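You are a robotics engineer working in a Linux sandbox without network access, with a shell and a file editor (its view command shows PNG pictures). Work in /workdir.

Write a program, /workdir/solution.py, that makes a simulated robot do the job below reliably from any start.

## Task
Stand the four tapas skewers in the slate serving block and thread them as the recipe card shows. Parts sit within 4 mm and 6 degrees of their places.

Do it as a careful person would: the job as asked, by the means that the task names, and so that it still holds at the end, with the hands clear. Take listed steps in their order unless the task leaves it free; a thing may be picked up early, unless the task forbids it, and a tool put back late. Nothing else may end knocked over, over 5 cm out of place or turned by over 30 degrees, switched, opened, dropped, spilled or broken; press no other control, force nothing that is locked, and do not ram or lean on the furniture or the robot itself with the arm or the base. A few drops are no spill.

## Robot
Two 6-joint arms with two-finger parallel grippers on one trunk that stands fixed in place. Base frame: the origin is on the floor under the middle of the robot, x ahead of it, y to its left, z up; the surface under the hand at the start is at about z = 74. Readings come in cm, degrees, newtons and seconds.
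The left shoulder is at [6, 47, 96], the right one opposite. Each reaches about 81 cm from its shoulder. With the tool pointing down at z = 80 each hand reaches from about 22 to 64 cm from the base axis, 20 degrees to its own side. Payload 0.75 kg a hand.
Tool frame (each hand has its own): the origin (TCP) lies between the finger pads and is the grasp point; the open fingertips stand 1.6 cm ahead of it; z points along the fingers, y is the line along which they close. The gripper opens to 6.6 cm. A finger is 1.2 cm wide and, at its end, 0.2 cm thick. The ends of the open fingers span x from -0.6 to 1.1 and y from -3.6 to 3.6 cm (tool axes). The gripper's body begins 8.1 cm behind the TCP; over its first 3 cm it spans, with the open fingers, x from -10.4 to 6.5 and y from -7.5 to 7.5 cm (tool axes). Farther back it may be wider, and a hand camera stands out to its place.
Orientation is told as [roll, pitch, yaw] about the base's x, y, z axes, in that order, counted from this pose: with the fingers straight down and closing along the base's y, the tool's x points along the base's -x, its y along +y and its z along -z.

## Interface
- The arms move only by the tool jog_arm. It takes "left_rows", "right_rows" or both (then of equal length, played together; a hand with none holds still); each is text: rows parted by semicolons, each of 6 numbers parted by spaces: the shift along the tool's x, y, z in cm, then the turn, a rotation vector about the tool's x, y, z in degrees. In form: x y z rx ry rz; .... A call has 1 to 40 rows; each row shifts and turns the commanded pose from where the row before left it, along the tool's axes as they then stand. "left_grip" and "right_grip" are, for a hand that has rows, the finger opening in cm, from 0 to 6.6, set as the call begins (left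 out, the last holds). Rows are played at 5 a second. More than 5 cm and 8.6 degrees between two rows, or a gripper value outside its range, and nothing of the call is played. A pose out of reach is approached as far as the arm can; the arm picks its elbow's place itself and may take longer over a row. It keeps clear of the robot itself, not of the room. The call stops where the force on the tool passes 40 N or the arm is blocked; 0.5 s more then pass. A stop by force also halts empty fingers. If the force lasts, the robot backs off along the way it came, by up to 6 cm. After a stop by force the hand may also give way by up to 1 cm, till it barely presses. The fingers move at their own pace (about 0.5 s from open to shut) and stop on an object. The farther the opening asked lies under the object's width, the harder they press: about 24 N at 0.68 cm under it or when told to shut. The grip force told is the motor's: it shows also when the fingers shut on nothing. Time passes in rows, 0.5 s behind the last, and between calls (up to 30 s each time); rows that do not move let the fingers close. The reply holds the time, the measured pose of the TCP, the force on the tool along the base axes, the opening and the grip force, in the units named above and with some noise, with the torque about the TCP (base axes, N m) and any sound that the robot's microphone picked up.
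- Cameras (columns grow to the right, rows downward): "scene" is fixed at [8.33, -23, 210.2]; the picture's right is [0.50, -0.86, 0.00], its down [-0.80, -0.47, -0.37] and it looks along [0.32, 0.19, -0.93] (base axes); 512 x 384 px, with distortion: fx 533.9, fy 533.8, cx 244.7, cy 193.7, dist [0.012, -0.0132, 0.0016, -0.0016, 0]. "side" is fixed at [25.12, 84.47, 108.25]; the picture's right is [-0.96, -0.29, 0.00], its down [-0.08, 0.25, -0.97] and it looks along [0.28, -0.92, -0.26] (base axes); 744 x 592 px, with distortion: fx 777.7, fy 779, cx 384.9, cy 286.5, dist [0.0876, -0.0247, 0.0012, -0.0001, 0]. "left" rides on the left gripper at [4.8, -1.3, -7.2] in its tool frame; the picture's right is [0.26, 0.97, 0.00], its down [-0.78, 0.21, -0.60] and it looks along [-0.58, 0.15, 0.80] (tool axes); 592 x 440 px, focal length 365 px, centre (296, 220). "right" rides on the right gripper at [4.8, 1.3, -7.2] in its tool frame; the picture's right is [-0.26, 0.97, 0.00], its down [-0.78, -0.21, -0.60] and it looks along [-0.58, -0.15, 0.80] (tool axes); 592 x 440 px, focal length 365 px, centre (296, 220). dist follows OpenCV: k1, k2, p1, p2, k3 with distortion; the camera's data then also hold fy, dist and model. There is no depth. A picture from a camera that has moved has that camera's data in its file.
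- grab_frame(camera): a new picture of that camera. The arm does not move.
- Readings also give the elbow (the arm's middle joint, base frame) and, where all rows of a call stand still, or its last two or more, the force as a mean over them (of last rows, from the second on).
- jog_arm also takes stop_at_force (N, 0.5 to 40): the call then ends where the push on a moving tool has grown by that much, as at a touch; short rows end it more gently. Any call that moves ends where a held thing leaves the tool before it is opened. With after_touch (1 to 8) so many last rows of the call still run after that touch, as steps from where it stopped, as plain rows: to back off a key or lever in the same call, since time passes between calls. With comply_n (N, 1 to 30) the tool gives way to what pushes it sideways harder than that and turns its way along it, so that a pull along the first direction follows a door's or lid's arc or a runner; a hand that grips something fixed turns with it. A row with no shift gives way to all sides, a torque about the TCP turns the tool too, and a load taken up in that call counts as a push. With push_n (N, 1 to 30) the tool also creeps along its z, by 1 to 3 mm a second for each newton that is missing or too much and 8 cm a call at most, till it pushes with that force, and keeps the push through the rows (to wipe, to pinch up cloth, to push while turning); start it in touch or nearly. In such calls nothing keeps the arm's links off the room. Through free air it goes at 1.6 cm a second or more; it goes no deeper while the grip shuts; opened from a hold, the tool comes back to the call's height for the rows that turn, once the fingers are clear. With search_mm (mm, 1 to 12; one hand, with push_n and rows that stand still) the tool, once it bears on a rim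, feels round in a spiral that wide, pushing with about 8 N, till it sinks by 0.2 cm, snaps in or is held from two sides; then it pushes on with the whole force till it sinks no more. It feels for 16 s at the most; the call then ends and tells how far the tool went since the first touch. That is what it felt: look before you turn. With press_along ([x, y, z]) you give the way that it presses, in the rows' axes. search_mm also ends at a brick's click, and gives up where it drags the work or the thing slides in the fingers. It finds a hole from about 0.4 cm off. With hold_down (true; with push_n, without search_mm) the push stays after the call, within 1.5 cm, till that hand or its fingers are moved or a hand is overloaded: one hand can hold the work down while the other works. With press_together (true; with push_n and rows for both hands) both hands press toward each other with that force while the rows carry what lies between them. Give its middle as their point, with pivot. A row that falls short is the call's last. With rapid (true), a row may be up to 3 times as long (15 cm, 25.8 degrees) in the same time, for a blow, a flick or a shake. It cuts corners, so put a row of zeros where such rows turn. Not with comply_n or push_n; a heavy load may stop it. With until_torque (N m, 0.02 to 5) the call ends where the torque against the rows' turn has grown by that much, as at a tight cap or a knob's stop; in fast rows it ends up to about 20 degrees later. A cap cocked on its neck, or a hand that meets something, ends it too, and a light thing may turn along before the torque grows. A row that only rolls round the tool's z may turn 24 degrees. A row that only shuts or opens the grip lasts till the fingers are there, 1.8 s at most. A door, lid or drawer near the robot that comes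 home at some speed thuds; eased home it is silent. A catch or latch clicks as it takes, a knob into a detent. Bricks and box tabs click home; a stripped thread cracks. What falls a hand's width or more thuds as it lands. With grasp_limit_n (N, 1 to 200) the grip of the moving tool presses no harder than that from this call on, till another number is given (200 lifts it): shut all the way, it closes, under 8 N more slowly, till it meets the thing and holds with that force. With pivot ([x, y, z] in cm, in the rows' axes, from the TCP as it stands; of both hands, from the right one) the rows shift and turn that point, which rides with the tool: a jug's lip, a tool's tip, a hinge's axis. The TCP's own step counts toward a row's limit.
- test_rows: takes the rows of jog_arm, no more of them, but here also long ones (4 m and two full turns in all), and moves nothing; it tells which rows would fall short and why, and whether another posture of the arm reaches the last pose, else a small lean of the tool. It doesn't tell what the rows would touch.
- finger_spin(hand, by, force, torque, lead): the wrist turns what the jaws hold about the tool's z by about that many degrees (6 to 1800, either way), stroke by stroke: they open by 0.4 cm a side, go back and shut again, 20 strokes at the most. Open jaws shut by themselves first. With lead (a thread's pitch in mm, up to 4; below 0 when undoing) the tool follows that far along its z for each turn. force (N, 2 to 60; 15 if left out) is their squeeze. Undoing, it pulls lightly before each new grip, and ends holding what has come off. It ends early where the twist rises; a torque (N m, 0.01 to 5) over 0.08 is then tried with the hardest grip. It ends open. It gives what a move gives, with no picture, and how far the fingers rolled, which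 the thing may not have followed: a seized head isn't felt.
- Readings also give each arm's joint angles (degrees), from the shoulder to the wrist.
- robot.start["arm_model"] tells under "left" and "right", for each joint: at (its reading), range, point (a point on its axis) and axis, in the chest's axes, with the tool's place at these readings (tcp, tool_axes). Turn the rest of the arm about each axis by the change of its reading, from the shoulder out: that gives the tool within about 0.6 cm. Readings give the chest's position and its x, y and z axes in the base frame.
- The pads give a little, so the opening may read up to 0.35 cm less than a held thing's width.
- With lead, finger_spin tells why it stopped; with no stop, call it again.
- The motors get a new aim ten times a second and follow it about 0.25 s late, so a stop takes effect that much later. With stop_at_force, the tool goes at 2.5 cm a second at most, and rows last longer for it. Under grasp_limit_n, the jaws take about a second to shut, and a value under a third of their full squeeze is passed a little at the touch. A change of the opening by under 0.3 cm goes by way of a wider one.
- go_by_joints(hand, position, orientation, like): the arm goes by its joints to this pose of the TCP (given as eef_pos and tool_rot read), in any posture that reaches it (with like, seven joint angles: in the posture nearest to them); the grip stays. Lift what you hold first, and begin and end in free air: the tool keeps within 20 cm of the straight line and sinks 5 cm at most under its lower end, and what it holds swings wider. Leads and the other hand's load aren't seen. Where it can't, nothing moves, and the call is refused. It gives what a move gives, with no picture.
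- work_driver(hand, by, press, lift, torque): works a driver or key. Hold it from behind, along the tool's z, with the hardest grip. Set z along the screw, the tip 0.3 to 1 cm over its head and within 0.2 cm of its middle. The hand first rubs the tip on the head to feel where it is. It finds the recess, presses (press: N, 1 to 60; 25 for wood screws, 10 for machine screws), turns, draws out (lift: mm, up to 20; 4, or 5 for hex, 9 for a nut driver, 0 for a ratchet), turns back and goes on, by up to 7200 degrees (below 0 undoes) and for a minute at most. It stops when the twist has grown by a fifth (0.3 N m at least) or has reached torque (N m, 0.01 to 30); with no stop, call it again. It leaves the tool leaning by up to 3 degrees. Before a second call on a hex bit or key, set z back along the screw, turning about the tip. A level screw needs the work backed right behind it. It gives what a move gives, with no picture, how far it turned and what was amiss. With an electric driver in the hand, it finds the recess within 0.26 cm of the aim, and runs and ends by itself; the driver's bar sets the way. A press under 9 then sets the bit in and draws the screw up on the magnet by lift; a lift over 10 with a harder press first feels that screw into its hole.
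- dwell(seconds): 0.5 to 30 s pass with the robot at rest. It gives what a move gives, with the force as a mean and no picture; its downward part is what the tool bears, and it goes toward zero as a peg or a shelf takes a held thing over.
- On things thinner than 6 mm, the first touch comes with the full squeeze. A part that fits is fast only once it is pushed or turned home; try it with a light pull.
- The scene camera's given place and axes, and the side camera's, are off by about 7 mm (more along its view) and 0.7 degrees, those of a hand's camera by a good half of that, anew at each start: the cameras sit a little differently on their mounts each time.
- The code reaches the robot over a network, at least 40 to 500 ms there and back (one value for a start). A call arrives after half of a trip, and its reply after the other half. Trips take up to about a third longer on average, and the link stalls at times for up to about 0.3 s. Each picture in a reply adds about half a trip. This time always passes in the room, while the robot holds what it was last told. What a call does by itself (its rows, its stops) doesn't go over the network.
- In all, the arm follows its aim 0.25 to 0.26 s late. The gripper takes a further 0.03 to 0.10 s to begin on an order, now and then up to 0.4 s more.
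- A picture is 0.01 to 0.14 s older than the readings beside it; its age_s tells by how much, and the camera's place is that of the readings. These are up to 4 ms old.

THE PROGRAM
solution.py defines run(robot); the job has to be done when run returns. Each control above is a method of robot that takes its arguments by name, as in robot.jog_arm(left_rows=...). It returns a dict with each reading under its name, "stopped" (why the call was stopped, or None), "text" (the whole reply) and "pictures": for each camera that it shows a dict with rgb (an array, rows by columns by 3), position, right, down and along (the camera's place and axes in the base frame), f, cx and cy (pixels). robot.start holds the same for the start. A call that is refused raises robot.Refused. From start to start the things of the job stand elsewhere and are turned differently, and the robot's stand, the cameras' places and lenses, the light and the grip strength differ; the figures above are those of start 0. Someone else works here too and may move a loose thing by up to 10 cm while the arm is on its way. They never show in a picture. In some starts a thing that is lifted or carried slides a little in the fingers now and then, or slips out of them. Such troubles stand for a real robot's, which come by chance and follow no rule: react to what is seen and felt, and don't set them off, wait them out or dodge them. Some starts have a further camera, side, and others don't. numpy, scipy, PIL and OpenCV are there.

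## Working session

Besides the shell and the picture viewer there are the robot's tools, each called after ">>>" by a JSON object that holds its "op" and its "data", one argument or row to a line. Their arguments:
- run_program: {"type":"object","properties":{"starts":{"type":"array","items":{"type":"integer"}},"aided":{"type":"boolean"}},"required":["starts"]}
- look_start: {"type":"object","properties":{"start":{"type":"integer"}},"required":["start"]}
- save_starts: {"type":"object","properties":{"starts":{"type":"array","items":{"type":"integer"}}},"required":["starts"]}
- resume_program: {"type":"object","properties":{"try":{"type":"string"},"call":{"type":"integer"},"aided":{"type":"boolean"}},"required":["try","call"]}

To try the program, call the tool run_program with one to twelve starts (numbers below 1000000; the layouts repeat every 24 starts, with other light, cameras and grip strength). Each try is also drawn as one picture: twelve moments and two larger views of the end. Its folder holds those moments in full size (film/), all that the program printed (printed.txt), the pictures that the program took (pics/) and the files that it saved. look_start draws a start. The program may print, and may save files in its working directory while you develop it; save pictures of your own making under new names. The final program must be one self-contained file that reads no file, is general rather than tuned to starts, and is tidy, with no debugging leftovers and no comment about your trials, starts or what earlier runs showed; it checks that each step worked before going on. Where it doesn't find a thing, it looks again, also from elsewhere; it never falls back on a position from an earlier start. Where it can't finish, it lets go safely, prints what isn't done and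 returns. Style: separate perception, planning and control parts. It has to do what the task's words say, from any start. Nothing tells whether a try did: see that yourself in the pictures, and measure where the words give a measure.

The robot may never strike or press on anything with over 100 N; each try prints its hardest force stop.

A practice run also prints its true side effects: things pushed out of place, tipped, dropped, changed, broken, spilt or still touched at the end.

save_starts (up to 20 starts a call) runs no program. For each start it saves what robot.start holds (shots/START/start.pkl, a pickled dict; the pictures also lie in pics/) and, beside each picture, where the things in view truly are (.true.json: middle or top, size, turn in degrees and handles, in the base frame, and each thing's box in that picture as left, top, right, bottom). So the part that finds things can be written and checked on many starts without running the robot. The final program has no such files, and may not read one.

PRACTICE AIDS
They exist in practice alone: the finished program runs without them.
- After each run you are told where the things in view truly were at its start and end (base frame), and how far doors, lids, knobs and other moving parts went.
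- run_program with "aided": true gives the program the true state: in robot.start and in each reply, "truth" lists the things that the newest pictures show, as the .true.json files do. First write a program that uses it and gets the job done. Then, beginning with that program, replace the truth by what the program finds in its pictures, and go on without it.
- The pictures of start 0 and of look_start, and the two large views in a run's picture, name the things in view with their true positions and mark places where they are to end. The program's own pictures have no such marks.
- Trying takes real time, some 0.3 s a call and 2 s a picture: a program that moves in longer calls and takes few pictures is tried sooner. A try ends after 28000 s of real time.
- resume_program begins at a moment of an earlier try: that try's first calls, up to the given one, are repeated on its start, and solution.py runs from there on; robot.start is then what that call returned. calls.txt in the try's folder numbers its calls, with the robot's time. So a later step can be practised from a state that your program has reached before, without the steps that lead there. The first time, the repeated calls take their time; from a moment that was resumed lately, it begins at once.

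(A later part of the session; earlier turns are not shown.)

>>> {"op": "run_program", "data": {
  "starts": [1008,2137,3050,4203,5116,6029,7182,8095,9008,10161,11074,12227]
}}

```text
start 1008: the program ran to its end; ended at 1360 s after 749 calls; force stops 0; side effects: none; picture: runs/023_start1008/film.png
truly, at the start (base frame, cm): slate serving block middle [59.1, 4.5, 75.7], turned 114.0 degrees; tapas skewer middle [43.3, -17.0, 80.9], turned -94.0 degrees; chorizo slice middle [34.4, 7.6, 74.6], turned 29.0 degrees; manchego cube middle [61.0, 37.6, 75.0], turned -8.0 degrees; green olive middle [42.9, 35.8, 76.4], turned -137.0 degrees; tapas skewer middle [47.5, -17.3, 80.9], turned -94.0 degrees; gherkin chunk middle [63.8, -38.6, 74.9], turned -1.0 degrees; pearl onion middle [63.7, -16.0, 74.9], turned -155.0 degrees; cherry tomato middle [37.7, -28.6, 75.2], turned 135.0 degrees; tapas skewer middle [51.7, -17.6, 80.9], turned -94.0 degrees; chorizo slice middle [43.4, 13.9, 74.6], turned 120.0 degrees; manchego cube middle [66.3, 31.8, 75.0], turned 180.0 degrees; green olive middle [45.1, 1.2, 75.2], turned -32.0 degrees; tapas skewer middle [55.8, -17.9, 80.9], turned -94.0 degrees; gherkin chunk middle [52.7, -42.1, 74.9], turned 100.0 degrees; pearl onion middle [42.2, -3.2, 74.9], turned -116.0 degrees
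truly, at the end (base frame, cm): slate serving block middle [59.1, 4.5, 75.7], turned 114.0 degrees; tapas skewer middle [55.4, 12.7, 81.5], turned -13.0 degrees; chorizo slice middle [60.2, 1.7, 80.0], turned -56.0 degrees; manchego cube middle [60.3, 1.8, 81.7], turned 23.0 degrees; green olive middle [60.4, 1.7, 83.9], turned 66.0 degrees; tapas skewer middle [57.9, 7.2, 81.5], turned -171.0 degrees; gherkin chunk middle [62.8, -3.8, 80.3], turned -6.0 degrees; pearl onion middle [62.8, -3.6, 82.1], turned -179.0 degrees; cherry tomato middle [62.7, -3.8, 84.3], turned -9.0 degrees; tapas skewer middle [60.3, 1.8, 81.5], turned -137.0 degrees; chorizo slice middle [55.3, 12.7, 80.0], turned 144.0 degrees; manchego cube middle [55.3, 12.7, 81.7], turned 115.0 degrees; green olive middle [55.4, 12.7, 83.9], turned -32.0 degrees; tapas skewer middle [62.8, -3.7, 81.5], turned -152.0 degrees; gherkin chunk middle [58.0, 7.2, 80.3], turned 40.0 degrees; pearl onion middle [57.9, 7.3, 82.1], turned -151.0 degrees
The skewer did not go straight into place; trying again.
The skewer did not go straight into place; trying again.
The skewer did not go straight into place; trying again.
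The gherkin did not go straight into place; trying again.
Setback: the gherkin has moved.
Hole 1: done.
Hole 2: done.
Hole 3: done.
Hole 4: done.

start 2137: the program ran to its end; ended at 1299 s after 700 calls; force stops 0; side effects: none; picture: runs/023_start2137/film.png
truly, at the start (base frame, cm): slate serving block middle [58.8, -8.7, 75.7], turned 24.0 degrees; tapas skewer middle [45.7, -21.5, 80.9], turned -90.0 degrees; chorizo slice middle [62.1, 19.5, 75.5], turned 135.0 degrees; manchego cube middle [55.8, 18.8, 76.2], turned 154.0 degrees; green olive middle [63.7, 29.8, 75.2], turned -58.0 degrees; tapas skewer middle [49.9, -21.5, 80.9], turned -90.0 degrees; gherkin chunk middle [39.7, -44.3, 74.9], turned -161.0 degrees; pearl onion middle [37.5, -4.7, 74.9], turned -141.0 degrees; cherry tomato middle [37.8, -22.3, 75.2], turned 21.0 degrees; tapas skewer middle [54.1, -21.5, 80.9], turned -90.0 degrees; chorizo slice middle [41.2, 6.2, 74.6], turned 148.0 degrees; manchego cube middle [59.2, 13.1, 75.0], turned -157.0 degrees; green olive middle [43.9, 33.4, 75.2], turned 149.0 degrees; tapas skewer middle [58.3, -21.5, 80.9], turned -90.0 degrees; gherkin chunk middle [64.8, -41.8, 74.9], turned -18.0 degrees; pearl onion middle [50.7, -28.8, 76.1], turned -149.0 degrees
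truly, at the end (base frame, cm): slate serving block middle [58.8, -8.7, 75.7], turned 24.0 degrees; tapas skewer middle [56.1, -10.0, 81.5], turned -18.0 degrees; chorizo slice middle [56.1, -10.0, 80.0], turned 94.0 degrees; manchego cube middle [56.1, -10.0, 81.7], turned 114.0 degrees; green olive middle [67.2, -5.0, 83.9], turned 58.0 degrees; tapas skewer middle [50.6, -12.4, 81.5], turned -55.0 degrees; gherkin chunk middle [50.5, -12.4, 80.3], turned -108.0 degrees; pearl onion middle [61.5, -7.6, 82.1], turned 101.0 degrees; cherry tomato middle [50.6, -12.4, 84.3], turned 24.0 degrees; tapas skewer middle [67.1, -5.0, 81.5], turned -153.0 degrees; chorizo slice middle [67.1, -4.9, 80.0], turned 69.0 degrees; manchego cube middle [67.0, -5.1, 81.7], turned 25.0 degrees; green olive middle [56.0, -10.0, 83.9], turned -146.0 degrees; tapas skewer middle [61.6, -7.6, 81.5], turned -145.0 degrees; gherkin chunk middle [61.5, -7.6, 80.3], turned 41.0 degrees; pearl onion middle [50.6, -12.5, 82.1], turned -156.0 degrees
Hole 1: done.
Hole 2: done.
Hole 3: done.
Hole 4: done.

start 3050: the program ran to its end; ended at 1603 s after 813 calls; force stops 0; side effects: none; picture: runs/023_start3050/film.png
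truly, at the start (base frame, cm): slate serving block middle [58.5, 9.9, 75.7], turned 172.0 degrees; tapas skewer middle [38.8, -3.8, 80.9], turned -111.0 degrees; chorizo slice middle [66.2, 34.5, 75.8], turned 119.0 degrees; manchego cube middle [73.5, 38.4, 75.0], turned -153.0 degrees; green olive middle [40.8, 26.8, 75.2], turned -42.0 degrees; tapas skewer middle [42.7, -5.3, 80.9], turned -111.0 degrees; gherkin chunk middle [40.4, -28.4, 74.9], turned 162.0 degrees; pearl onion middle [62.8, -29.5, 74.9], turned -80.0 degrees; cherry tomato middle [50.7, -27.9, 75.2], turned 107.0 degrees; tapas skewer middle [46.6, -6.7, 80.9], turned -111.0 degrees; chorizo slice middle [55.6, 18.9, 74.6], turned 90.0 degrees; manchego cube middle [50.5, 38.2, 75.0], turned 118.0 degrees; green olive middle [46.0, 48.2, 75.2], turned -163.0 degrees; tapas skewer middle [50.6, -8.2, 80.9], turned -111.0 degrees; gherkin chunk middle [64.3, -10.6, 74.9], turned -107.0 degrees; pearl onion middle [51.0, -18.4, 76.1], turned -33.0 degrees
truly, at the end (base frame, cm): slate serving block middle [58.5, 9.9, 75.7], turned 172.0 degrees; tapas skewer middle [61.4, 9.5, 81.5], turned -91.0 degrees; chorizo slice middle [61.4, 9.5, 80.0], turned 30.0 degrees; manchego cube middle [61.4, 9.5, 81.7], turned 175.0 degrees; green olive middle [49.5, 11.3, 83.9], turned -61.0 degrees; tapas skewer middle [55.5, 10.4, 81.5], turned -113.0 degrees; gherkin chunk middle [67.2, 8.6, 80.3], turned -59.0 degrees; pearl onion middle [55.5, 10.5, 82.1], turned -112.0 degrees; cherry tomato middle [67.2, 8.6, 84.3], turned -17.0 degrees; tapas skewer middle [67.3, 8.6, 81.5], turned -60.0 degrees; chorizo slice middle [49.7, 11.2, 80.0], turned 83.0 degrees; manchego cube middle [49.5, 11.3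, 81.7], turned 172.0 degrees; green olive middle [61.5, 9.5, 83.9], turned -19.0 degrees; tapas skewer middle [49.6, 11.2, 81.5], turned -168.0 degrees; gherkin chunk middle [55.4, 10.5, 80.3], turned 76.0 degrees; pearl onion middle [67.4, 8.5, 82.1], turned 38.0 degrees
The chorizo did not go straight into place; trying again.
The onion did not go straight into place; trying again.
Hole 1: done.
Hole 2: done.
Hole 3: done.
Hole 4: done.

start 4203: the program ran to its end; ended at 1244 s after 645 calls; force stops 0; side effects: none; picture: runs/023_start4203/film.png
truly, at the start (base frame, cm): slate serving block middle [34.3, 6.5, 75.7], turned -92.0 degrees; tapas skewer middle [44.9, -14.0, 80.9], turned -93.0 degrees; chorizo slice middle [50.2, 12.0, 74.6], turned 98.0 degrees; manchego cube middle [68.2, 29.0, 75.0], turned 42.0 degrees; green olive middle [39.0, 35.6, 75.2], turned 167.0 degrees; tapas skewer middle [49.0, -14.3, 80.9], turned -93.0 degrees; gherkin chunk middle [39.5, -18.0, 74.9], turned 169.0 degrees; pearl onion middle [44.4, 5.5, 74.9], turned -53.0 degrees; cherry tomato middle [58.7, -0.7, 75.2], turned 3.0 degrees; tapas skewer middle [53.2, -14.5, 80.9], turned -93.0 degrees; chorizo slice middle [61.0, 26.5, 75.8], turned -115.0 degrees; manchego cube middle [59.3, 41.7, 75.0], turned -10.0 degrees; green olive middle [55.8, 19.9, 75.2], turned 102.0 degrees; tapas skewer middle [57.4, -14.7, 80.9], turned -93.0 degrees; gherkin chunk middle [44.7, -38.6, 74.9], turned 113.0 degrees; pearl onion middle [66.7, -27.6, 74.9], turned -14.0 degrees
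truly, at the end (base frame, cm): slate serving block middle [34.3, 6.5, 75.7], turned -92.0 degrees; tapas skewer middle [34.2, 3.5, 81.5], turned -143.0 degrees; chorizo slice middle [34.7, 15.6, 80.0], turned 145.0 degrees; manchego cube middle [34.2, 3.6, 81.7], turned -2.0 degrees; green olive middle [34.6, 15.6, 83.9], turned 106.0 degrees; tapas skewer middle [34.6, 15.5, 81.5], turned -128.0 degrees; gherkin chunk middle [34.4, 9.5, 80.3], turned -122.0 degrees; pearl onion middle [34.4, 9.5, 82.1], turned -54.0 degrees; cherry tomato middle [34.1, -2.5, 84.3], turned 56.0 degrees; tapas skewer middle [34.0, -2.5, 81.5], turned 6.0 degrees; chorizo slice middle [34.2, 3.4, 80.0], turned -48.0 degrees; manchego cube middle [34.5, 15.5, 81.7], turned -93.0 degrees; green olive middle [34.2, 3.4, 83.9], turned 89.0 degrees; tapas skewer middle [34.4, 9.5, 81.5], turned -130.0 degrees; gherkin chunk middle [34.0, -2.5, 80.3], turned 144.0 degrees; pearl onion middle [34.0, -2.5, 82.1], turned 34.0 degrees
Hole 1: done.
Hole 2: done.
Hole 3: done.
Hole 4: done.

start 5116: the program ran to its end; ended at 1420 s after 701 calls; force stops 0; side effects: none; picture: runs/023_start5116/film.png
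truly, at the start (base frame, cm): slate serving block middle [53.7, 4.2, 75.7], turned -92.0 degrees; tapas skewer middle [38.0, -15.2, 80.9], turned -105.0 degrees; chorizo slice middle [72.5, 24.4, 74.6], turned -75.0 degrees; manchego cube middle [56.6, 23.1, 75.0], turned 145.0 degrees; green olive middle [63.8, 28.3, 75.2], turned -114.0 degrees; tapas skewer middle [42.0, -16.3, 80.9], turned -105.0 degrees; gherkin chunk middle [41.7, -37.0, 74.9], turned -22.0 degrees; pearl onion middle [40.3, -25.3, 74.9], turned -154.0 degrees; cherry tomato middle [61.9, -9.5, 75.2], turned 159.0 degrees; tapas skewer middle [46.1, -17.4, 80.9], turned -105.0 degrees; chorizo slice middle [41.4, -2.6, 74.6], turned -56.0 degrees; manchego cube middle [43.7, 12.8, 75.0], turned -78.0 degrees; green olive middle [37.1, 2.3, 75.2], turned -164.0 degrees; tapas skewer middle [50.1, -18.6, 80.9], turned -105.0 degrees; gherkin chunk middle [44.4, -7.9, 74.9], turned 96.0 degrees; pearl onion middle [66.5, -28.7, 74.9], turned -42.0 degrees
truly, at the end (base frame, cm): slate serving block middle [53.7, 4.2, 75.7], turned -92.0 degrees; tapas skewer middle [53.9, 13.3, 81.5], turned -50.0 degrees; chorizo slice middle [53.5, 1.2, 80.0], turned -86.0 degrees; manchego cube middle [53.9, 13.2, 81.7], turned 178.0 degrees; green olive middle [53.5, 1.2, 83.9], turned -117.0 degrees; tapas skewer middle [53.6, 1.2, 81.5], turned -145.0 degrees; gherkin chunk middle [53.3, -4.7, 80.3], turned 167.0 degrees; pearl onion middle [53.8, 7.1, 82.1], turned -87.0 degrees; cherry tomato middle [53.9, 7.3, 84.3], turned 114.0 degrees; tapas skewer middle [53.8, 7.2, 81.5], turned -164.0 degrees; chorizo slice middle [54.0, 13.3, 80.0], turned -61.0 degrees; manchego cube middle [53.6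, 1.1, 81.7], turned -92.0 degrees; green olive middle [53.9, 13.2, 83.9], turned -163.0 degrees; tapas skewer middle [53.4, -4.8, 81.5], turned -104.0 degrees; gherkin chunk middle [53.7, 7.2, 80.3], turned 118.0 degrees; pearl onion middle [53.5, -4.8, 82.1], turned -45.0 degrees
The skewer did not go straight into place; trying again.
Setback: the chorizo has moved.
Hole 1: done.
Hole 2: done.
Hole 3: done.
Hole 4: done.

start 6029: the program ran to its end; ended at 1619 s after 722 calls; force stops 0; side effects: none; picture: runs/023_start6029/film.png
truly, at the start (base frame, cm): slate serving block middle [52.3, 2.8, 75.7], turned 93.0 degrees; tapas skewer middle [45.8, -16.2, 80.9], turned -81.0 degrees; chorizo slice middle [36.1, 34.9, 74.6], turned 45.0 degrees; manchego cube middle [38.6, 9.4, 75.0], turned -92.0 degrees; green olive middle [53.1, 42.0, 75.2], turned -74.0 degrees; tapas skewer middle [49.9, -15.6, 80.9], turned -81.0 degrees; gherkin chunk middle [46.2, -40.2, 74.9], turned 100.0 degrees; pearl onion middle [40.4, -12.2, 74.9], turned 177.0 degrees; cherry tomato middle [36.5, -22.2, 75.2], turned 37.0 degrees; tapas skewer middle [54.1, -14.9, 80.9], turned -81.0 degrees; chorizo slice middle [43.0, 0.2, 74.6], turned 145.0 degrees; manchego cube middle [61.9, -2.5, 75.0], turned 4.0 degrees; green olive middle [36.9, 21.2, 75.2], turned 51.0 degrees; tapas skewer middle [58.2, -14.3, 80.9], turned -81.0 degrees; gherkin chunk middle [62.2, -40.8, 74.9], turned 136.0 degrees; pearl onion middle [59.2, -25.5, 76.1], turned 126.0 degrees
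truly, at the end (base frame, cm): slate serving block middle [52.3, 2.8, 75.7], turned 93.0 degrees; tapas skewer middle [52.5, -0.2, 81.5], turned -26.0 degrees; chorizo slice middle [51.8, 11.9, 80.0], turned 135.0 degrees; manchego cube middle [51.7, 11.9, 81.7], turned 3.0 degrees; green olive middle [51.8, 11.9, 83.9], turned -111.0 degrees; tapas skewer middle [52.2, 5.8, 81.5], turned -136.0 degrees; gherkin chunk middle [52.1, 5.8, 80.3], turned -46.0 degrees; pearl onion middle [52.1, 5.8, 82.1], turned -135.0 degrees; cherry tomato middle [52.9, -6.2, 84.3], turned 89.0 degrees; tapas skewer middle [52.9, -6.2, 81.5], turned -98.0 degrees; chorizo slice middle [52.4, -0.1, 80.0], turned 102.0 degrees; manchego cube middle [52.5, -0.1, 81.7], turned 4.0 degrees; green olive middle [52.4, -0.2, 83.9], turned -99.0 degrees; tapas skewer middle [51.8, 11.8, 81.5], turned -102.0 degrees; gherkin chunk middle [52.9, -6.3, 80.3], turned 158.0 degrees; pearl onion middle [53.0, -6.2, 82.1], turned 82.0 degrees
The skewer did not go straight into place; trying again.
The skewer did not go straight into place; trying again.
Hole 1: done.
Hole 2: done.
Hole 3: done.
Hole 4: done.

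start 7182: the program ran to its end; ended at 1308 s after 665 calls; force stops 0; side effects: none; picture: runs/023_start7182/film.png
truly, at the start (base frame, cm): slate serving block middle [39.6, -2.1, 75.7], turned -3.0 degrees; tapas skewer middle [47.7, -14.2, 80.9], turned -100.0 degrees; chorizo slice middle [64.3, 8.0, 74.6], turned 11.0 degrees; manchego cube middle [65.4, 43.8, 75.0], turned -173.0 degrees; green olive middle [49.5, 6.0, 75.2], turned 141.0 degrees; tapas skewer middle [51.9, -15.0, 80.9], turned -100.0 degrees; gherkin chunk middle [69.6, -17.4, 74.9], turned 71.0 degrees; pearl onion middle [68.8, -25.1, 74.9], turned 170.0 degrees; cherry tomato middle [58.2, 0.5, 75.2], turned 49.0 degrees; tapas skewer middle [56.0, -15.7, 80.9], turned -100.0 degrees; chorizo slice middle [38.5, 20.2, 74.6], turned -127.0 degrees; manchego cube middle [63.2, 19.3, 75.0], turned -2.0 degrees; green olive middle [44.4, 38.5, 75.2], turned -146.0 degrees; tapas skewer middle [60.1, -16.4, 80.9], turned -100.0 degrees; gherkin chunk middle [69.6, -35.9, 74.9], turned 138.0 degrees; pearl onion middle [51.1, -27.9, 76.1], turned 178.0 degrees
truly, at the end (base frame, cm): slate serving block middle [39.6, -2.1, 75.7], turned -3.0 degrees; tapas skewer middle [30.6, -1.6, 81.5], turned -95.0 degrees; chorizo slice middle [42.6, -2.4, 80.0], turned -73.0 degrees; manchego cube middle [30.5, -1.6, 81.7], turned 86.0 degrees; green olive middle [42.7, -2.3, 83.9], turned 135.0 degrees; tapas skewer middle [36.6, -2.0, 81.5], turned -140.0 degrees; gherkin chunk middle [48.6, -2.7, 80.3], turned 160.0 degrees; pearl onion middle [48.6, -2.5, 82.1], turned -144.0 degrees; cherry tomato middle [48.7, -2.7, 84.3], turned 21.0 degrees; tapas skewer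 middle [42.6, -2.3, 81.5], turned -123.0 degrees; chorizo slice middle [30.6, -1.6, 80.0], turned -99.0 degrees; manchego cube middle [42.6, -2.3, 81.7], turned -93.0 degrees; green olive middle [30.7, -1.6, 83.9], turned -104.0 degrees; tapas skewer middle [48.6, -2.6, 81.5], turned -162.0 degrees; gherkin chunk middle [36.5, -2.1, 80.3], turned -136.0 degrees; pearl onion middle [36.5, -2.0, 82.1], turned 176.0 degrees
Setback: the gherkin is not where it was.
Hole 1: done.
Hole 2: done.
Hole 3: done.
Hole 4: done.

start 8095: the program ran to its end; ended at 1202 s after 645 calls; force stops 0; side effects: none; picture: runs/023_start8095/film.png
truly, at the start (base frame, cm): slate serving block middle [44.1, -3.3, 75.7], turned -106.0 degrees; tapas skewer middle [47.3, -26.8, 80.9], turned -69.0 degrees; chorizo slice middle [60.4, 28.2, 74.6], turned 44.0 degrees; manchego cube middle [38.2, 15.3, 75.0], turned 14.0 degrees; green olive middle [43.7, 28.6, 75.2], turned -130.0 degrees; tapas skewer middle [51.3, -25.3, 80.9], turned -69.0 degrees; gherkin chunk middle [61.4, -9.7, 74.9], turned -33.0 degrees; pearl onion middle [67.7, -24.6, 74.9], turned -114.0 degrees; cherry tomato middle [55.6, -13.2, 75.2], turned 135.0 degrees; tapas skewer middle [55.2, -23.8, 80.9], turned -69.0 degrees; chorizo slice middle [60.5, -0.8, 74.6], turned -61.0 degrees; manchego cube middle [55.3, 9.1, 75.0], turned 158.0 degrees; green olive middle [65.5, 13.7, 75.2], turned 26.0 degrees; tapas skewer middle [59.1, -22.4, 80.9], turned -69.0 degrees; gherkin chunk middle [52.0, -50.1, 74.9], turned 117.0 degrees; pearl onion middle [63.2, -35.8, 74.9], turned 6.0 degrees
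truly, at the end (base frame, cm): slate serving block middle [44.1, -3.3, 75.7], turned -106.0 degrees; tapas skewer middle [45.0, -0.4, 81.5], turned -70.0 degrees; chorizo slice middle [46.4, 5.4, 80.0], turned 78.0 degrees; manchego cube middle [43.3, -6.1, 81.7], turned 164.0 degrees; green olive middle [46.5, 5.3, 83.9], turned -85.0 degrees; tapas skewer middle [43.3, -6.2, 81.5], turned -37.0 degrees; gherkin chunk middle [44.9, -0.5, 80.3], turned -61.0 degrees; pearl onion middle [45.1, -0.4, 82.1], turned -71.0 degrees; cherry tomato middle [41.7, -11.8, 84.3], turned 144.0 degrees; tapas skewer middle [46.6, 5.4, 81.5], turned -98.0 degrees; chorizo slice middle [43.4, -6.1, 80.0], turned -126.0 degrees; manchego cube middle [46.6, 5.4, 81.7], turned 166.0 degrees; green olive middle [43.3, -6.1, 83.9], turned 41.0 degrees; tapas skewer middle [41.7, -11.9, 81.5], turned 17.0 degrees; gherkin chunk middle [41.6, -11.8, 80.3], turned 171.0 degrees; pearl onion middle [41.7, -11.9, 82.1], turned 81.0 degrees
Hole 1: done.
Hole 2: done.
Hole 3: done.
Hole 4: done.

start 9008: the program ran to its end; ended at 1200 s after 666 calls; force stops 0; side effects: none; picture: runs/023_start9008/film.png
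truly, at the start (base frame, cm): slate serving block middle [36.3, -16.3, 75.7], turned -90.0 degrees; tapas skewer middle [47.4, -27.8, 80.9], turned -87.0 degrees; chorizo slice middle [32.3, 21.6, 74.6], turned 109.0 degrees; manchego cube middle [68.0, 14.7, 75.0], turned -54.0 degrees; green olive middle [62.9, 15.2, 75.2], turned -140.0 degrees; tapas skewer middle [51.6, -27.6, 80.9], turned -87.0 degrees; gherkin chunk middle [62.2, -8.1, 74.9], turned -35.0 degrees; pearl onion middle [36.2, -34.6, 74.9], turned -134.0 degrees; cherry tomato middle [47.1, -50.9, 75.2], turned -12.0 degrees; tapas skewer middle [55.8, -27.3, 80.9], turned -87.0 degrees; chorizo slice middle [44.1, 2.6, 74.6], turned -159.0 degrees; manchego cube middle [39.0, 27.0, 75.0], turned -40.0 degrees; green olive middle [52.2, 28.5, 75.2], turned 177.0 degrees; tapas skewer middle [60.0, -27.1, 80.9], turned -87.0 degrees; gherkin chunk middle [67.2, -18.8, 74.9], turned -17.0 degrees; pearl onion middle [43.5, -21.6, 74.9], turned 79.0 degrees
truly, at the end (base frame, cm): slate serving block middle [36.3, -16.3, 75.7], turned -90.0 degrees; tapas skewer middle [36.4, -7.3, 81.5], turned -118.0 degrees; chorizo slice middle [36.4, -7.4, 80.0], turned -119.0 degrees; manchego cube middle [36.4, -7.2, 81.7], turned -92.0 degrees; green olive middle [36.3, -7.4, 83.9], turned 160.0 degrees; tapas skewer middle [36.3, -25.3, 81.5], turned 169.0 degrees; gherkin chunk middle [36.4, -13.4, 80.3], turned 94.0 degrees; pearl onion middle [36.3, -13.4, 82.1], turned -109.0 degrees; cherry tomato middle [36.5, -13.4, 84.3], turned 45.0 degrees; tapas skewer middle [36.4, -13.3, 81.5], turned -18.0 degrees; chorizo slice middle [36.2, -19.3, 80.0], turned 147.0 degrees; manchego cube middle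 [36.3, -19.2, 81.7], turned 177.0 degrees; green olive middle [36.2, -19.3, 83.9], turned -142.0 degrees; tapas skewer middle [36.3, -19.2, 81.5], turned -52.0 degrees; gherkin chunk middle [36.3, -25.4, 80.3], turned 119.0 degrees; pearl onion middle [36.4, -25.3, 82.1], turned 119.0 degrees
Setback: the tomato has moved.
Hole 1: done.
Hole 2: done.
Hole 3: done.
Hole 4: done.

start 10161: the program ran to its end; ended at 1575 s after 752 calls; force stops 0; side effects: none; picture: runs/023_start10161/film.png
truly, at the start (base frame, cm): slate serving block middle [46.2, 4.5, 75.7], turned -7.0 degrees; tapas skewer middle [56.5, -24.3, 80.9], turned -85.0 degrees; chorizo slice middle [59.1, -12.1, 74.6], turned 175.0 degrees; manchego cube middle [39.0, 20.4, 75.0], turned -69.0 degrees; green olive middle [44.7, 20.0, 76.4], turned -174.0 degrees; tapas skewer middle [60.7, -23.9, 80.9], turned -85.0 degrees; gherkin chunk middle [41.9, -13.1, 74.9], turned -91.0 degrees; pearl onion middle [51.4, -15.2, 74.9], turned -12.0 degrees; cherry tomato middle [59.9, -6.7, 75.2], turned 78.0 degrees; tapas skewer middle [64.9, -23.6, 80.9], turned -85.0 degrees; chorizo slice middle [39.5, 30.5, 74.6], turned 70.0 degrees; manchego cube middle [45.0, -4.3, 75.0], turned -132.0 degrees; green olive middle [65.0, 27.3, 75.2], turned 140.0 degrees; tapas skewer middle [69.1, -23.2, 80.9], turned -85.0 degrees; gherkin chunk middle [39.3, -20.9, 74.9], turned 4.0 degrees; pearl onion middle [35.8, -32.7, 74.9], turned -111.0 degrees
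truly, at the end (base frame, cm): slate serving block middle [46.2, 4.5, 75.7], turned -7.0 degrees; chorizo slice middle [37.2, 5.6, 80.0], turned -160.0 degrees; manchego cube middle [49.1, 4.3, 81.7], turned 83.0 degrees; green olive middle [37.3, 5.5, 83.9], turned -168.0 degrees; tapas skewer middle [37.2, 5.6, 81.5], turned -63.0 degrees; pearl onion middle [43.3, 4.9, 82.1], turned 9.0 degrees; cherry tomato middle [55.1, 3.6, 84.3], turned 76.0 degrees; tapas skewer middle [49.1, 4.1, 81.5], turned -110.0 degrees; chorizo slice middle [49.1, 4.2, 80.0], turned -129.0 degrees; manchego cube middle [37.1, 5.5, 81.7], turned -96.0 degrees; green olive middle [49.2, 4.1, 83.9], turned 132.0 degrees; tapas skewer middle [55.1, 3.5, 81.5], turned -95.0 degrees; gherkin chunk middle [43.2, 4.9, 80.3], turned 71.0 degrees; pearl onion middle [55.1, 3.4, 82.1], turned 103.0 degrees; cherry tomato middle [43.2, 5.0, 84.3], turned -87.0 degrees; pickle board middle [52.0, -39.5, 74.6], turned -90.0 degrees
The skewer did not go straight into place; trying again.
Setback: the chorizo has moved.
The onion did not go straight into place; trying again.
The onion did not go straight into place; trying again.
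Hole 1: done.
Hole 2: done.
Hole 3: done.
Hole 4: done.

start 11074: the program ran to its end; ended at 1255 s after 682 calls; force stops 0; side effects: none; picture: runs/023_start11074/film.png
truly, at the start (base frame, cm): slate serving block middle [43.0, -1.4, 75.7], turned -143.0 degrees; tapas skewer middle [42.5, -21.8, 80.9], turned -71.0 degrees; chorizo slice middle [45.1, 17.1, 75.8], turned -58.0 degrees; manchego cube middle [60.7, 28.4, 75.0], turned -30.0 degrees; green olive middle [34.0, 17.5, 76.4], turned 134.0 degrees; tapas skewer middle [46.5, -20.5, 80.9], turned -71.0 degrees; gherkin chunk middle [62.5, -13.8, 74.9], turned -154.0 degrees; pearl onion middle [66.9, -25.5, 74.9], turned -64.0 degrees; cherry tomato middle [63.9, -35.0, 75.2], turned -28.0 degrees; tapas skewer middle [50.5, -19.2, 80.9], turned -71.0 degrees; chorizo slice middle [64.0, -5.6, 74.6], turned 142.0 degrees; manchego cube middle [68.1, 8.7, 75.0], turned 124.0 degrees; green olive middle [57.1, 17.8, 75.0], turned -76.0 degrees; tapas skewer middle [54.5, -17.8, 80.9], turned -71.0 degrees; gherkin chunk middle [55.0, -37.4, 76.1], turned 168.0 degrees; pearl onion middle [43.7, -49.8, 74.9], turned -147.0 degrees
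truly, at the end (base frame, cm): slate serving block middle [43.0, -1.4, 75.7], turned -143.0 degrees; tapas skewer middle [45.4, 0.3, 81.5], turned -73.0 degrees; chorizo slice middle [50.3, 3.9, 80.0], turned -41.0 degrees; manchego cube middle [50.2, 4.0, 81.7], turned -53.0 degrees; green olive middle [40.5, -3.3, 83.9], turned 89.0 degrees; tapas skewer middle [35.8, -6.9, 81.5], turned -53.0 degrees; gherkin chunk middle [45.5, 0.3, 80.3], turned -88.0 degrees; pearl onion middle [45.4, 0.2, 82.1], turned -35.0 degrees; cherry tomato middle [45.3, 0.2, 84.3], turned 9.0 degrees; tapas skewer middle [50.3, 4.0, 81.5], turned -114.0 degrees; chorizo slice middle [40.7, -3.4, 80.0], turned -112.0 degrees; manchego cube middle [40.7, -3.3, 81.7], turned 37.0 degrees; green olive middle [50.4, 3.9, 83.9], turned 26.0 degrees; tapas skewer middle [40.6, -3.3, 81.5], turned -123.0 degrees; gherkin chunk middle [35.8, -7.0, 80.3], turned -124.0 degrees; pearl onion middle [35.8, -6.9, 82.1], turned -38.0 degrees
Setback: the onion keeps sliding in the fingers.
Hole 1: done.
Hole 2: done.
Hole 3: done.
Hole 4: done.

start 12227: the program ran to its end; ended at 1314 s after 693 calls; force stops 0; side effects: none; picture: runs/023_start12227/film.png
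truly, at the start (base frame, cm): slate serving block middle [49.3, -9.6, 75.7], turned -87.0 degrees; tapas skewer middle [45.7, -26.5, 80.9], turned -90.0 degrees; chorizo slice middle [63.2, 7.7, 74.6], turned 117.0 degrees; manchego cube middle [38.9, 6.9, 75.0], turned -18.0 degrees; green olive middle [61.5, -4.8, 75.2], turned -61.0 degrees; tapas skewer middle [49.9, -26.5, 80.9], turned -90.0 degrees; gherkin chunk middle [65.0, -12.8, 74.9], turned 131.0 degrees; pearl onion middle [41.1, -26.7, 74.9], turned -177.0 degrees; cherry tomato middle [38.1, -19.2, 75.2], turned -39.0 degrees; tapas skewer middle [54.1, -26.5, 80.9], turned -90.0 degrees; chorizo slice middle [47.6, 7.4, 74.6], turned -6.0 degrees; manchego cube middle [36.9, 19.3, 75.0], turned 162.0 degrees; green olive middle [50.0, 25.2, 76.4], turned -137.0 degrees; tapas skewer middle [58.3, -26.5, 80.9], turned -90.0 degrees; gherkin chunk middle [49.2, -50.3, 74.9], turned 162.0 degrees; pearl onion middle [46.0, -37.5, 75.1], turned -126.0 degrees
truly, at the end (base frame, cm): slate serving block middle [49.3, -9.6, 75.7], turned -87.0 degrees; tapas skewer middle [48.8, -0.6, 81.5], turned -103.0 degrees; chorizo slice middle [49.5, -12.4, 80.0], turned 90.0 degrees; manchego cube middle [49.5, -12.4, 81.7], turned -86.0 degrees; green olive middle [49.5, -12.6, 83.9], turned -117.0 degrees; tapas skewer middle [49.9, -18.5, 81.5], turned 157.0 degrees; gherkin chunk middle [49.2, -6.7, 80.3], turned 117.0 degrees; pearl onion middle [49.9, -18.5, 82.1], turned -114.0 degrees; cherry tomato middle [49.2, -6.7, 84.3], turned -61.0 degrees; tapas skewer middle [49.5, -12.5, 81.5], turned -88.0 degrees; chorizo slice middle [48.7, -0.6, 80.0], turned -18.0 degrees; manchego cube middle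 [48.7, -0.6, 81.7], turned 3.0 degrees; green olive middle [48.7, -0.7, 83.9], turned 154.0 degrees; tapas skewer middle [49.1, -6.6, 81.5], turned -143.0 degrees; gherkin chunk middle [49.9, -18.6, 80.3], turned -169.0 degrees; pearl onion middle [49.2, -6.6, 82.1], turned -131.0 degrees
The skewer did not go straight into place; trying again.
The skewer did not go straight into place; trying again.
The skewer did not go straight into place; trying again.
Setback: the onion is not where it was.
Hole 1: done.
Hole 2: done.
Hole 3: done.
Hole 4: done.
```

```bash
cd /workdir; cat > tools/measure.py <<'E'
import sys, numpy as np
# start: block x y yaw ; then kind x y z [yaw for cubes]
H = dict(s=81.5, c=80.0, m=81.7, v=83.9, g=80.3, o=82.1, t=84.3)
for line in open(sys.argv[1]):
    head, *parts = line.strip().split(';')
    st, bx, by, yaw = head.split(); u = np.array([np.cos(np.radians(float(yaw))), np.sin(np.radians(float(yaw)))])
    if u[1] > 0: u = -u
    holes = np.array([float(bx), float(by)]) + np.outer([-9, -3, 3, 9], u)
    worst = wy = 0; stacks = [[] for _ in range(4)]
    for p in parts:
        k, *v = p.split(); v = list(map(float, v)); d = np.linalg.norm(holes - v[:2], axis=1); h = d.argmin()
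        worst = max(worst, np.hypot(d[h], v[2] - H[k])); stacks[h].append((v[2] if k != 's' else 0, k))
        if k == 'm': wy = max(wy, abs((v[3] - float(yaw) + 45) % 90 - 45))
    print(st, 'worst %.1f mm, cube %.0f deg' % (worst * 10, wy), [''.join(k for _, k in sorted(s)) for s in stacks])
E
cat > /tmp/r23.txt <<'E'
1008 59.1 4.5 114;s 55.4 12.7 81.5;c 60.2 1.7 80;m 60.3 1.8 81.7 23;v 60.4 1.7 83.9;s 57.9 7.2 81.5;g 62.8 -3.8 80.3;o 62.8 -3.6 82.1;t 62.7 -3.8 84.3;s 60.3 1.8 81.5;c 55.3 12.7 80;m 55.3 12.7 81.7 115;v 55.4 12.7 83.9;s 62.8 -3.7 81.5;g 58 7.2 80.3;o 57.9 7.3 82.1
2137 58.8 -8.7 24;s 56.1 -10 81.5;c 56.1 -10 80;m 56.1 -10 81.7 114;v 67.2 -5 83.9;s 50.6 -12.4 81.5;g 50.5 -12.4 80.3;o 61.5 -7.6 82.1;t 50.6 -12.4 84.3;s 67.1 -5 81.5;c 67.1 -4.9 80;m 67 -5.1 81.7 25;v 56 -10 83.9;s 61.6 -7.6 81.5;g 61.5 -7.6 80.3;o 50.6 -12.5 82.1
3050 58.5 9.9 172;s 61.4 9.5 81.5;c 61.4 9.5 80;m 61.4 9.5 81.7 175;v 49.5 11.3 83.9;s 55.5 10.4 81.5;g 67.2 8.6 80.3;o 55.5 10.5 82.1;t 67.2 8.6 84.3;s 67.3 8.6 81.5;c 49.7 11.2 80;m 49.5 11.3 81.7 172;v 61.5 9.5 83.9;s 49.6 11.2 81.5;g 55.4 10.5 80.3;o 67.4 8.5 82.1
4203 34.3 6.5 -92;s 34.2 3.5 81.5;c 34.7 15.6 80;m 34.2 3.6 81.7 -2;v 34.6 15.6 83.9;s 34.6 15.5 81.5;g 34.4 9.5 80.3;o 34.4 9.5 82.1;t 34.1 -2.5 84.3;s 34 -2.5 81.5;c 34.2 3.4 80;m 34.5 15.5 81.7 -93;v 34.2 3.4 83.9;s 34.4 9.5 81.5;g 34 -2.5 80.3;o 34 -2.5 82.1
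5116 53.7 4.2 -92;s 53.9 13.3 81.5;c 53.5 1.2 80;m 53.9 13.2 81.7 178;v 53.5 1.2 83.9;s 53.6 1.2 81.5;g 53.3 -4.7 80.3;o 53.8 7.1 82.1;t 53.9 7.3 84.3;s 53.8 7.2 81.5;c 54 13.3 80;m 53.6 1.1 81.7 -92;v 53.9 13.2 83.9;s 53.4 -4.8 81.5;g 53.7 7.2 80.3;o 53.5 -4.8 82.1
6029 52.3 2.8 93;s 52.5 -0.2 81.5;c 51.8 11.9 80;m 51.7 11.9 81.7 3;v 51.8 11.9 83.9;s 52.2 5.8 81.5;g 52.1 5.8 80.3;o 52.1 5.8 82.1;t 52.9 -6.2 84.3;s 52.9 -6.2 81.5;c 52.4 -0.1 80;m 52.5 -0.1 81.7 4;v 52.4 -0.2 83.9;s 51.8 11.8 81.5;g 52.9 -6.3 80.3;o 53 -6.2 82.1
7182 39.6 -2.1 -3;s 30.6 -1.6 81.5;c 42.6 -2.4 80;m 30.5 -1.6 81.7 86;v 42.7 -2.3 83.9;s 36.6 -2 81.5;g 48.6 -2.7 80.3;o 48.6 -2.5 82.1;t 48.7 -2.7 84.3;s 42.6 -2.3 81.5;c 30.6 -1.6 80;m 42.6 -2.3 81.7 -93;v 30.7 -1.6 83.9;s 48.6 -2.6 81.5;g 36.5 -2.1 80.3;o 36.5 -2 82.1
8095 44.1 -3.3 -106;s 45 -0.4 81.5;c 46.4 5.4 80;m 43.3 -6.1 81.7 164;v 46.5 5.3 83.9;s 43.3 -6.2 81.5;g 44.9 -0.5 80.3;o 45.1 -0.4 82.1;t 41.7 -11.8 84.3;s 46.6 5.4 81.5;c 43.4 -6.1 80;m 46.6 5.4 81.7 166;v 43.3 -6.1 83.9;s 41.7 -11.9 81.5;g 41.6 -11.8 80.3;o 41.7 -11.9 82.1
9008 36.3 -16.3 -90;s 36.4 -7.3 81.5;c 36.4 -7.4 80;m 36.4 -7.2 81.7 -92;v 36.3 -7.4 83.9;s 36.3 -25.3 81.5;g 36.4 -13.4 80.3;o 36.3 -13.4 82.1;t 36.5 -13.4 84.3;s 36.4 -13.3 81.5;c 36.2 -19.3 80;m 36.3 -19.2 81.7 177;v 36.2 -19.3 83.9;s 36.3 -19.2 81.5;g 36.3 -25.4 80.3;o 36.4 -25.3 82.1
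10161 46.2 4.5 -7;c 37.2 5.6 80;m 49.1 4.3 81.7 83;v 37.3 5.5 83.9;s 37.2 5.6 81.5;o 43.3 4.9 82.1;t 55.1 3.6 84.3;s 49.1 4.1 81.5;c 49.1 4.2 80;m 37.1 5.5 81.7 -96;v 49.2 4.1 83.9;s 55.1 3.5 81.5;g 43.2 4.9 80.3;o 55.1 3.4 82.1;t 43.2 5 84.3
11074 43 -1.4 -143;s 45.4 0.3 81.5;c 50.3 3.9 80;m 50.2 4 81.7 -53;v 40.5 -3.3 83.9;s 35.8 -6.9 81.5;g 45.5 0.3 80.3;o 45.4 0.2 82.1;t 45.3 0.2 84.3;s 50.3 4 81.5;c 40.7 -3.4 80;m 40.7 -3.3 81.7 37;v 50.4 3.9 83.9;s 40.6 -3.3 81.5;g 35.8 -7 80.3;o 35.8 -6.9 82.1
12227 49.3 -9.6 -87;s 48.8 -0.6 81.5;c 49.5 -12.4 80;m 49.5 -12.4 81.7 -86;v 49.5 -12.6 83.9;s 49.9 -18.5 81.5;g 49.2 -6.7 80.3;o 49.9 -18.5 82.1;t 49.2 -6.7 84.3;s 49.5 -12.5 81.5;c 48.7 -0.6 80;m 48.7 -0.6 81.7 3;v 48.7 -0.7 83.9;s 49.1 -6.6 81.5;g 49.9 -18.6 80.3;o 49.2 -6.6 82.1
E
python3 tools/measure.py /tmp/r23.txt; ls runs/023_start10161/pics | tail -12; ls runs/023_start10161/pics | wc -l; tail -5 runs/023_start10161/calls.txt | cut -c1-200
```

```text
1008 worst 1.4 mm, cube 1 deg ['scmv', 'sgo', 'scmv', 'sgot']
2137 worst 1.8 mm, cube 1 deg ['scmv', 'sgo', 'scmv', 'sgot']
3050 worst 2.2 mm, cube 3 deg ['scmv', 'sgo', 'scmv', 'sgot']
4203 worst 1.4 mm, cube 1 deg ['scmv', 'sgo', 'scmv', 'sgot']
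5116 worst 1.6 mm, cube 0 deg ['scmv', 'sgot', 'scmv', 'sgo']
6029 worst 2.3 mm, cube 1 deg ['scmv', 'sgo', 'scmv', 'sgot']
7182 worst 1.9 mm, cube 1 deg ['scmv', 'sgo', 'scmv', 'sgot']
8095 worst 1.9 mm, cube 2 deg ['scmv', 'sgo', 'scmv', 'sgot']
9008 worst 2.2 mm, cube 3 deg ['scmv', 'sgot', 'scmv', 'sgo']
10161 worst 2.0 mm, cube 1 deg ['scmv', 'got', 'scmv', 'sot']
11074 worst 2.4 mm, cube 0 deg ['scmv', 'sgot', 'scmv', 'sgo']
12227 worst 2.0 mm, cube 1 deg ['scmv', 'sgot', 'scmv', 'sgo']
796_left.json
796_left.png
798_left.json
798_left.png
800_left.json
800_left.png
802_left.json
802_left.png
804_left.json
804_left.png
806_left.json
806_left.png
484
748 1565.7 s jog_arm
749 1567.7 s jog_arm
750 1569.1 s jog_arm
751 1570.1 s go_by_joints
752 1575.2 s jog_arm
```

View /workdir/runs/023_start10161/film.png

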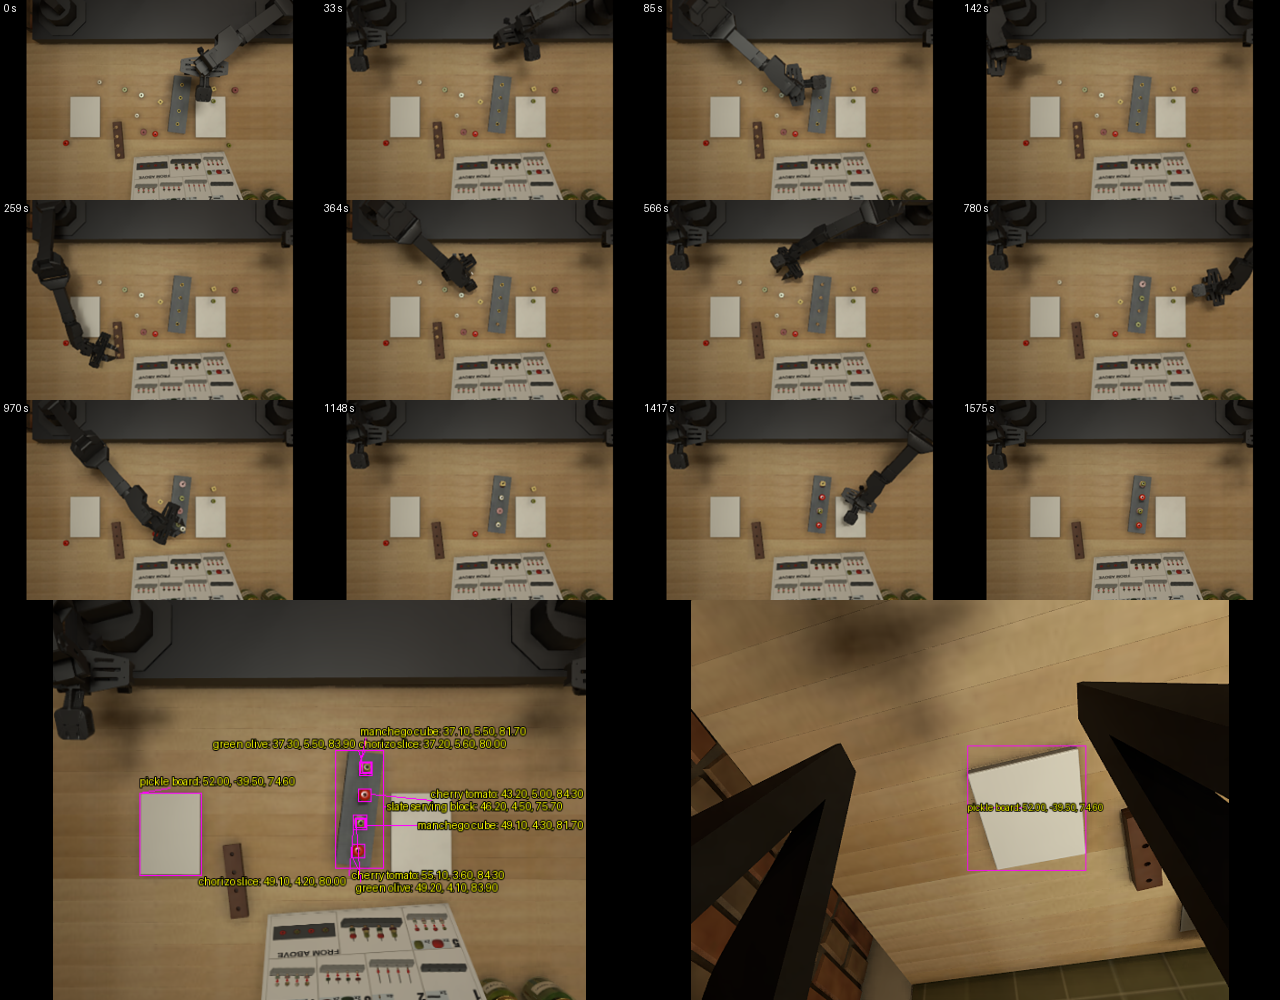

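```bash
cd /workdir; cat > tools/sheet.py <<'E'
import sys, glob, os, cv2, numpy as np
tiles = []
dirs = sorted(glob.glob('runs/%s_start*' % sys.argv[1]), key=lambda d: int(d.split('start')[1]))
for d in dirs:
    best = (-1, None, None)
    for f in sorted(glob.glob(d + '/pics/*.png'), key=lambda f: int(os.path.basename(f).split('_')[0]))[-14:]:
        im = cv2.imread(f); b, g, r = im.astype(float).transpose(2, 0, 1)
        n, lab, st, c = cv2.connectedComponentsWithStats(np.uint8((r > 3.2 * g) & (r > 70)))
        o = np.argsort(-st[1:, 4])[:2] + 1
        if len(o) < 2 or np.linalg.norm(c[o[0]] - c[o[1]]) < 60: continue
        edge = min(min(x, 592 - x, y, 440 - y) for x, y in c[o])
        s = st[o[1], 4] ** 0.5 * min(1, edge / 60)
        if s > best[0]: best = (s, im, f)
    im = cv2.resize(best[1], (444, 330), interpolation=cv2.INTER_AREA)
    im = np.uint8(255 * (im / 255.) ** 0.75)
    cv2.putText(im, d.split('start')[1] + ' ' + os.path.basename(best[2]), (5, 18), 0, 0.55, (255, 255, 0), 2); tiles.append(im)
while len(tiles) % 4: tiles.append(0 * tiles[0])
cv2.imwrite('view/sheet_%s.png' % sys.argv[1], np.vstack([np.hstack(tiles[i:i + 4]) for i in range(0, len(tiles), 4)]))
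E
python3 tools/sheet.py 023
```

```text
(no output)
```

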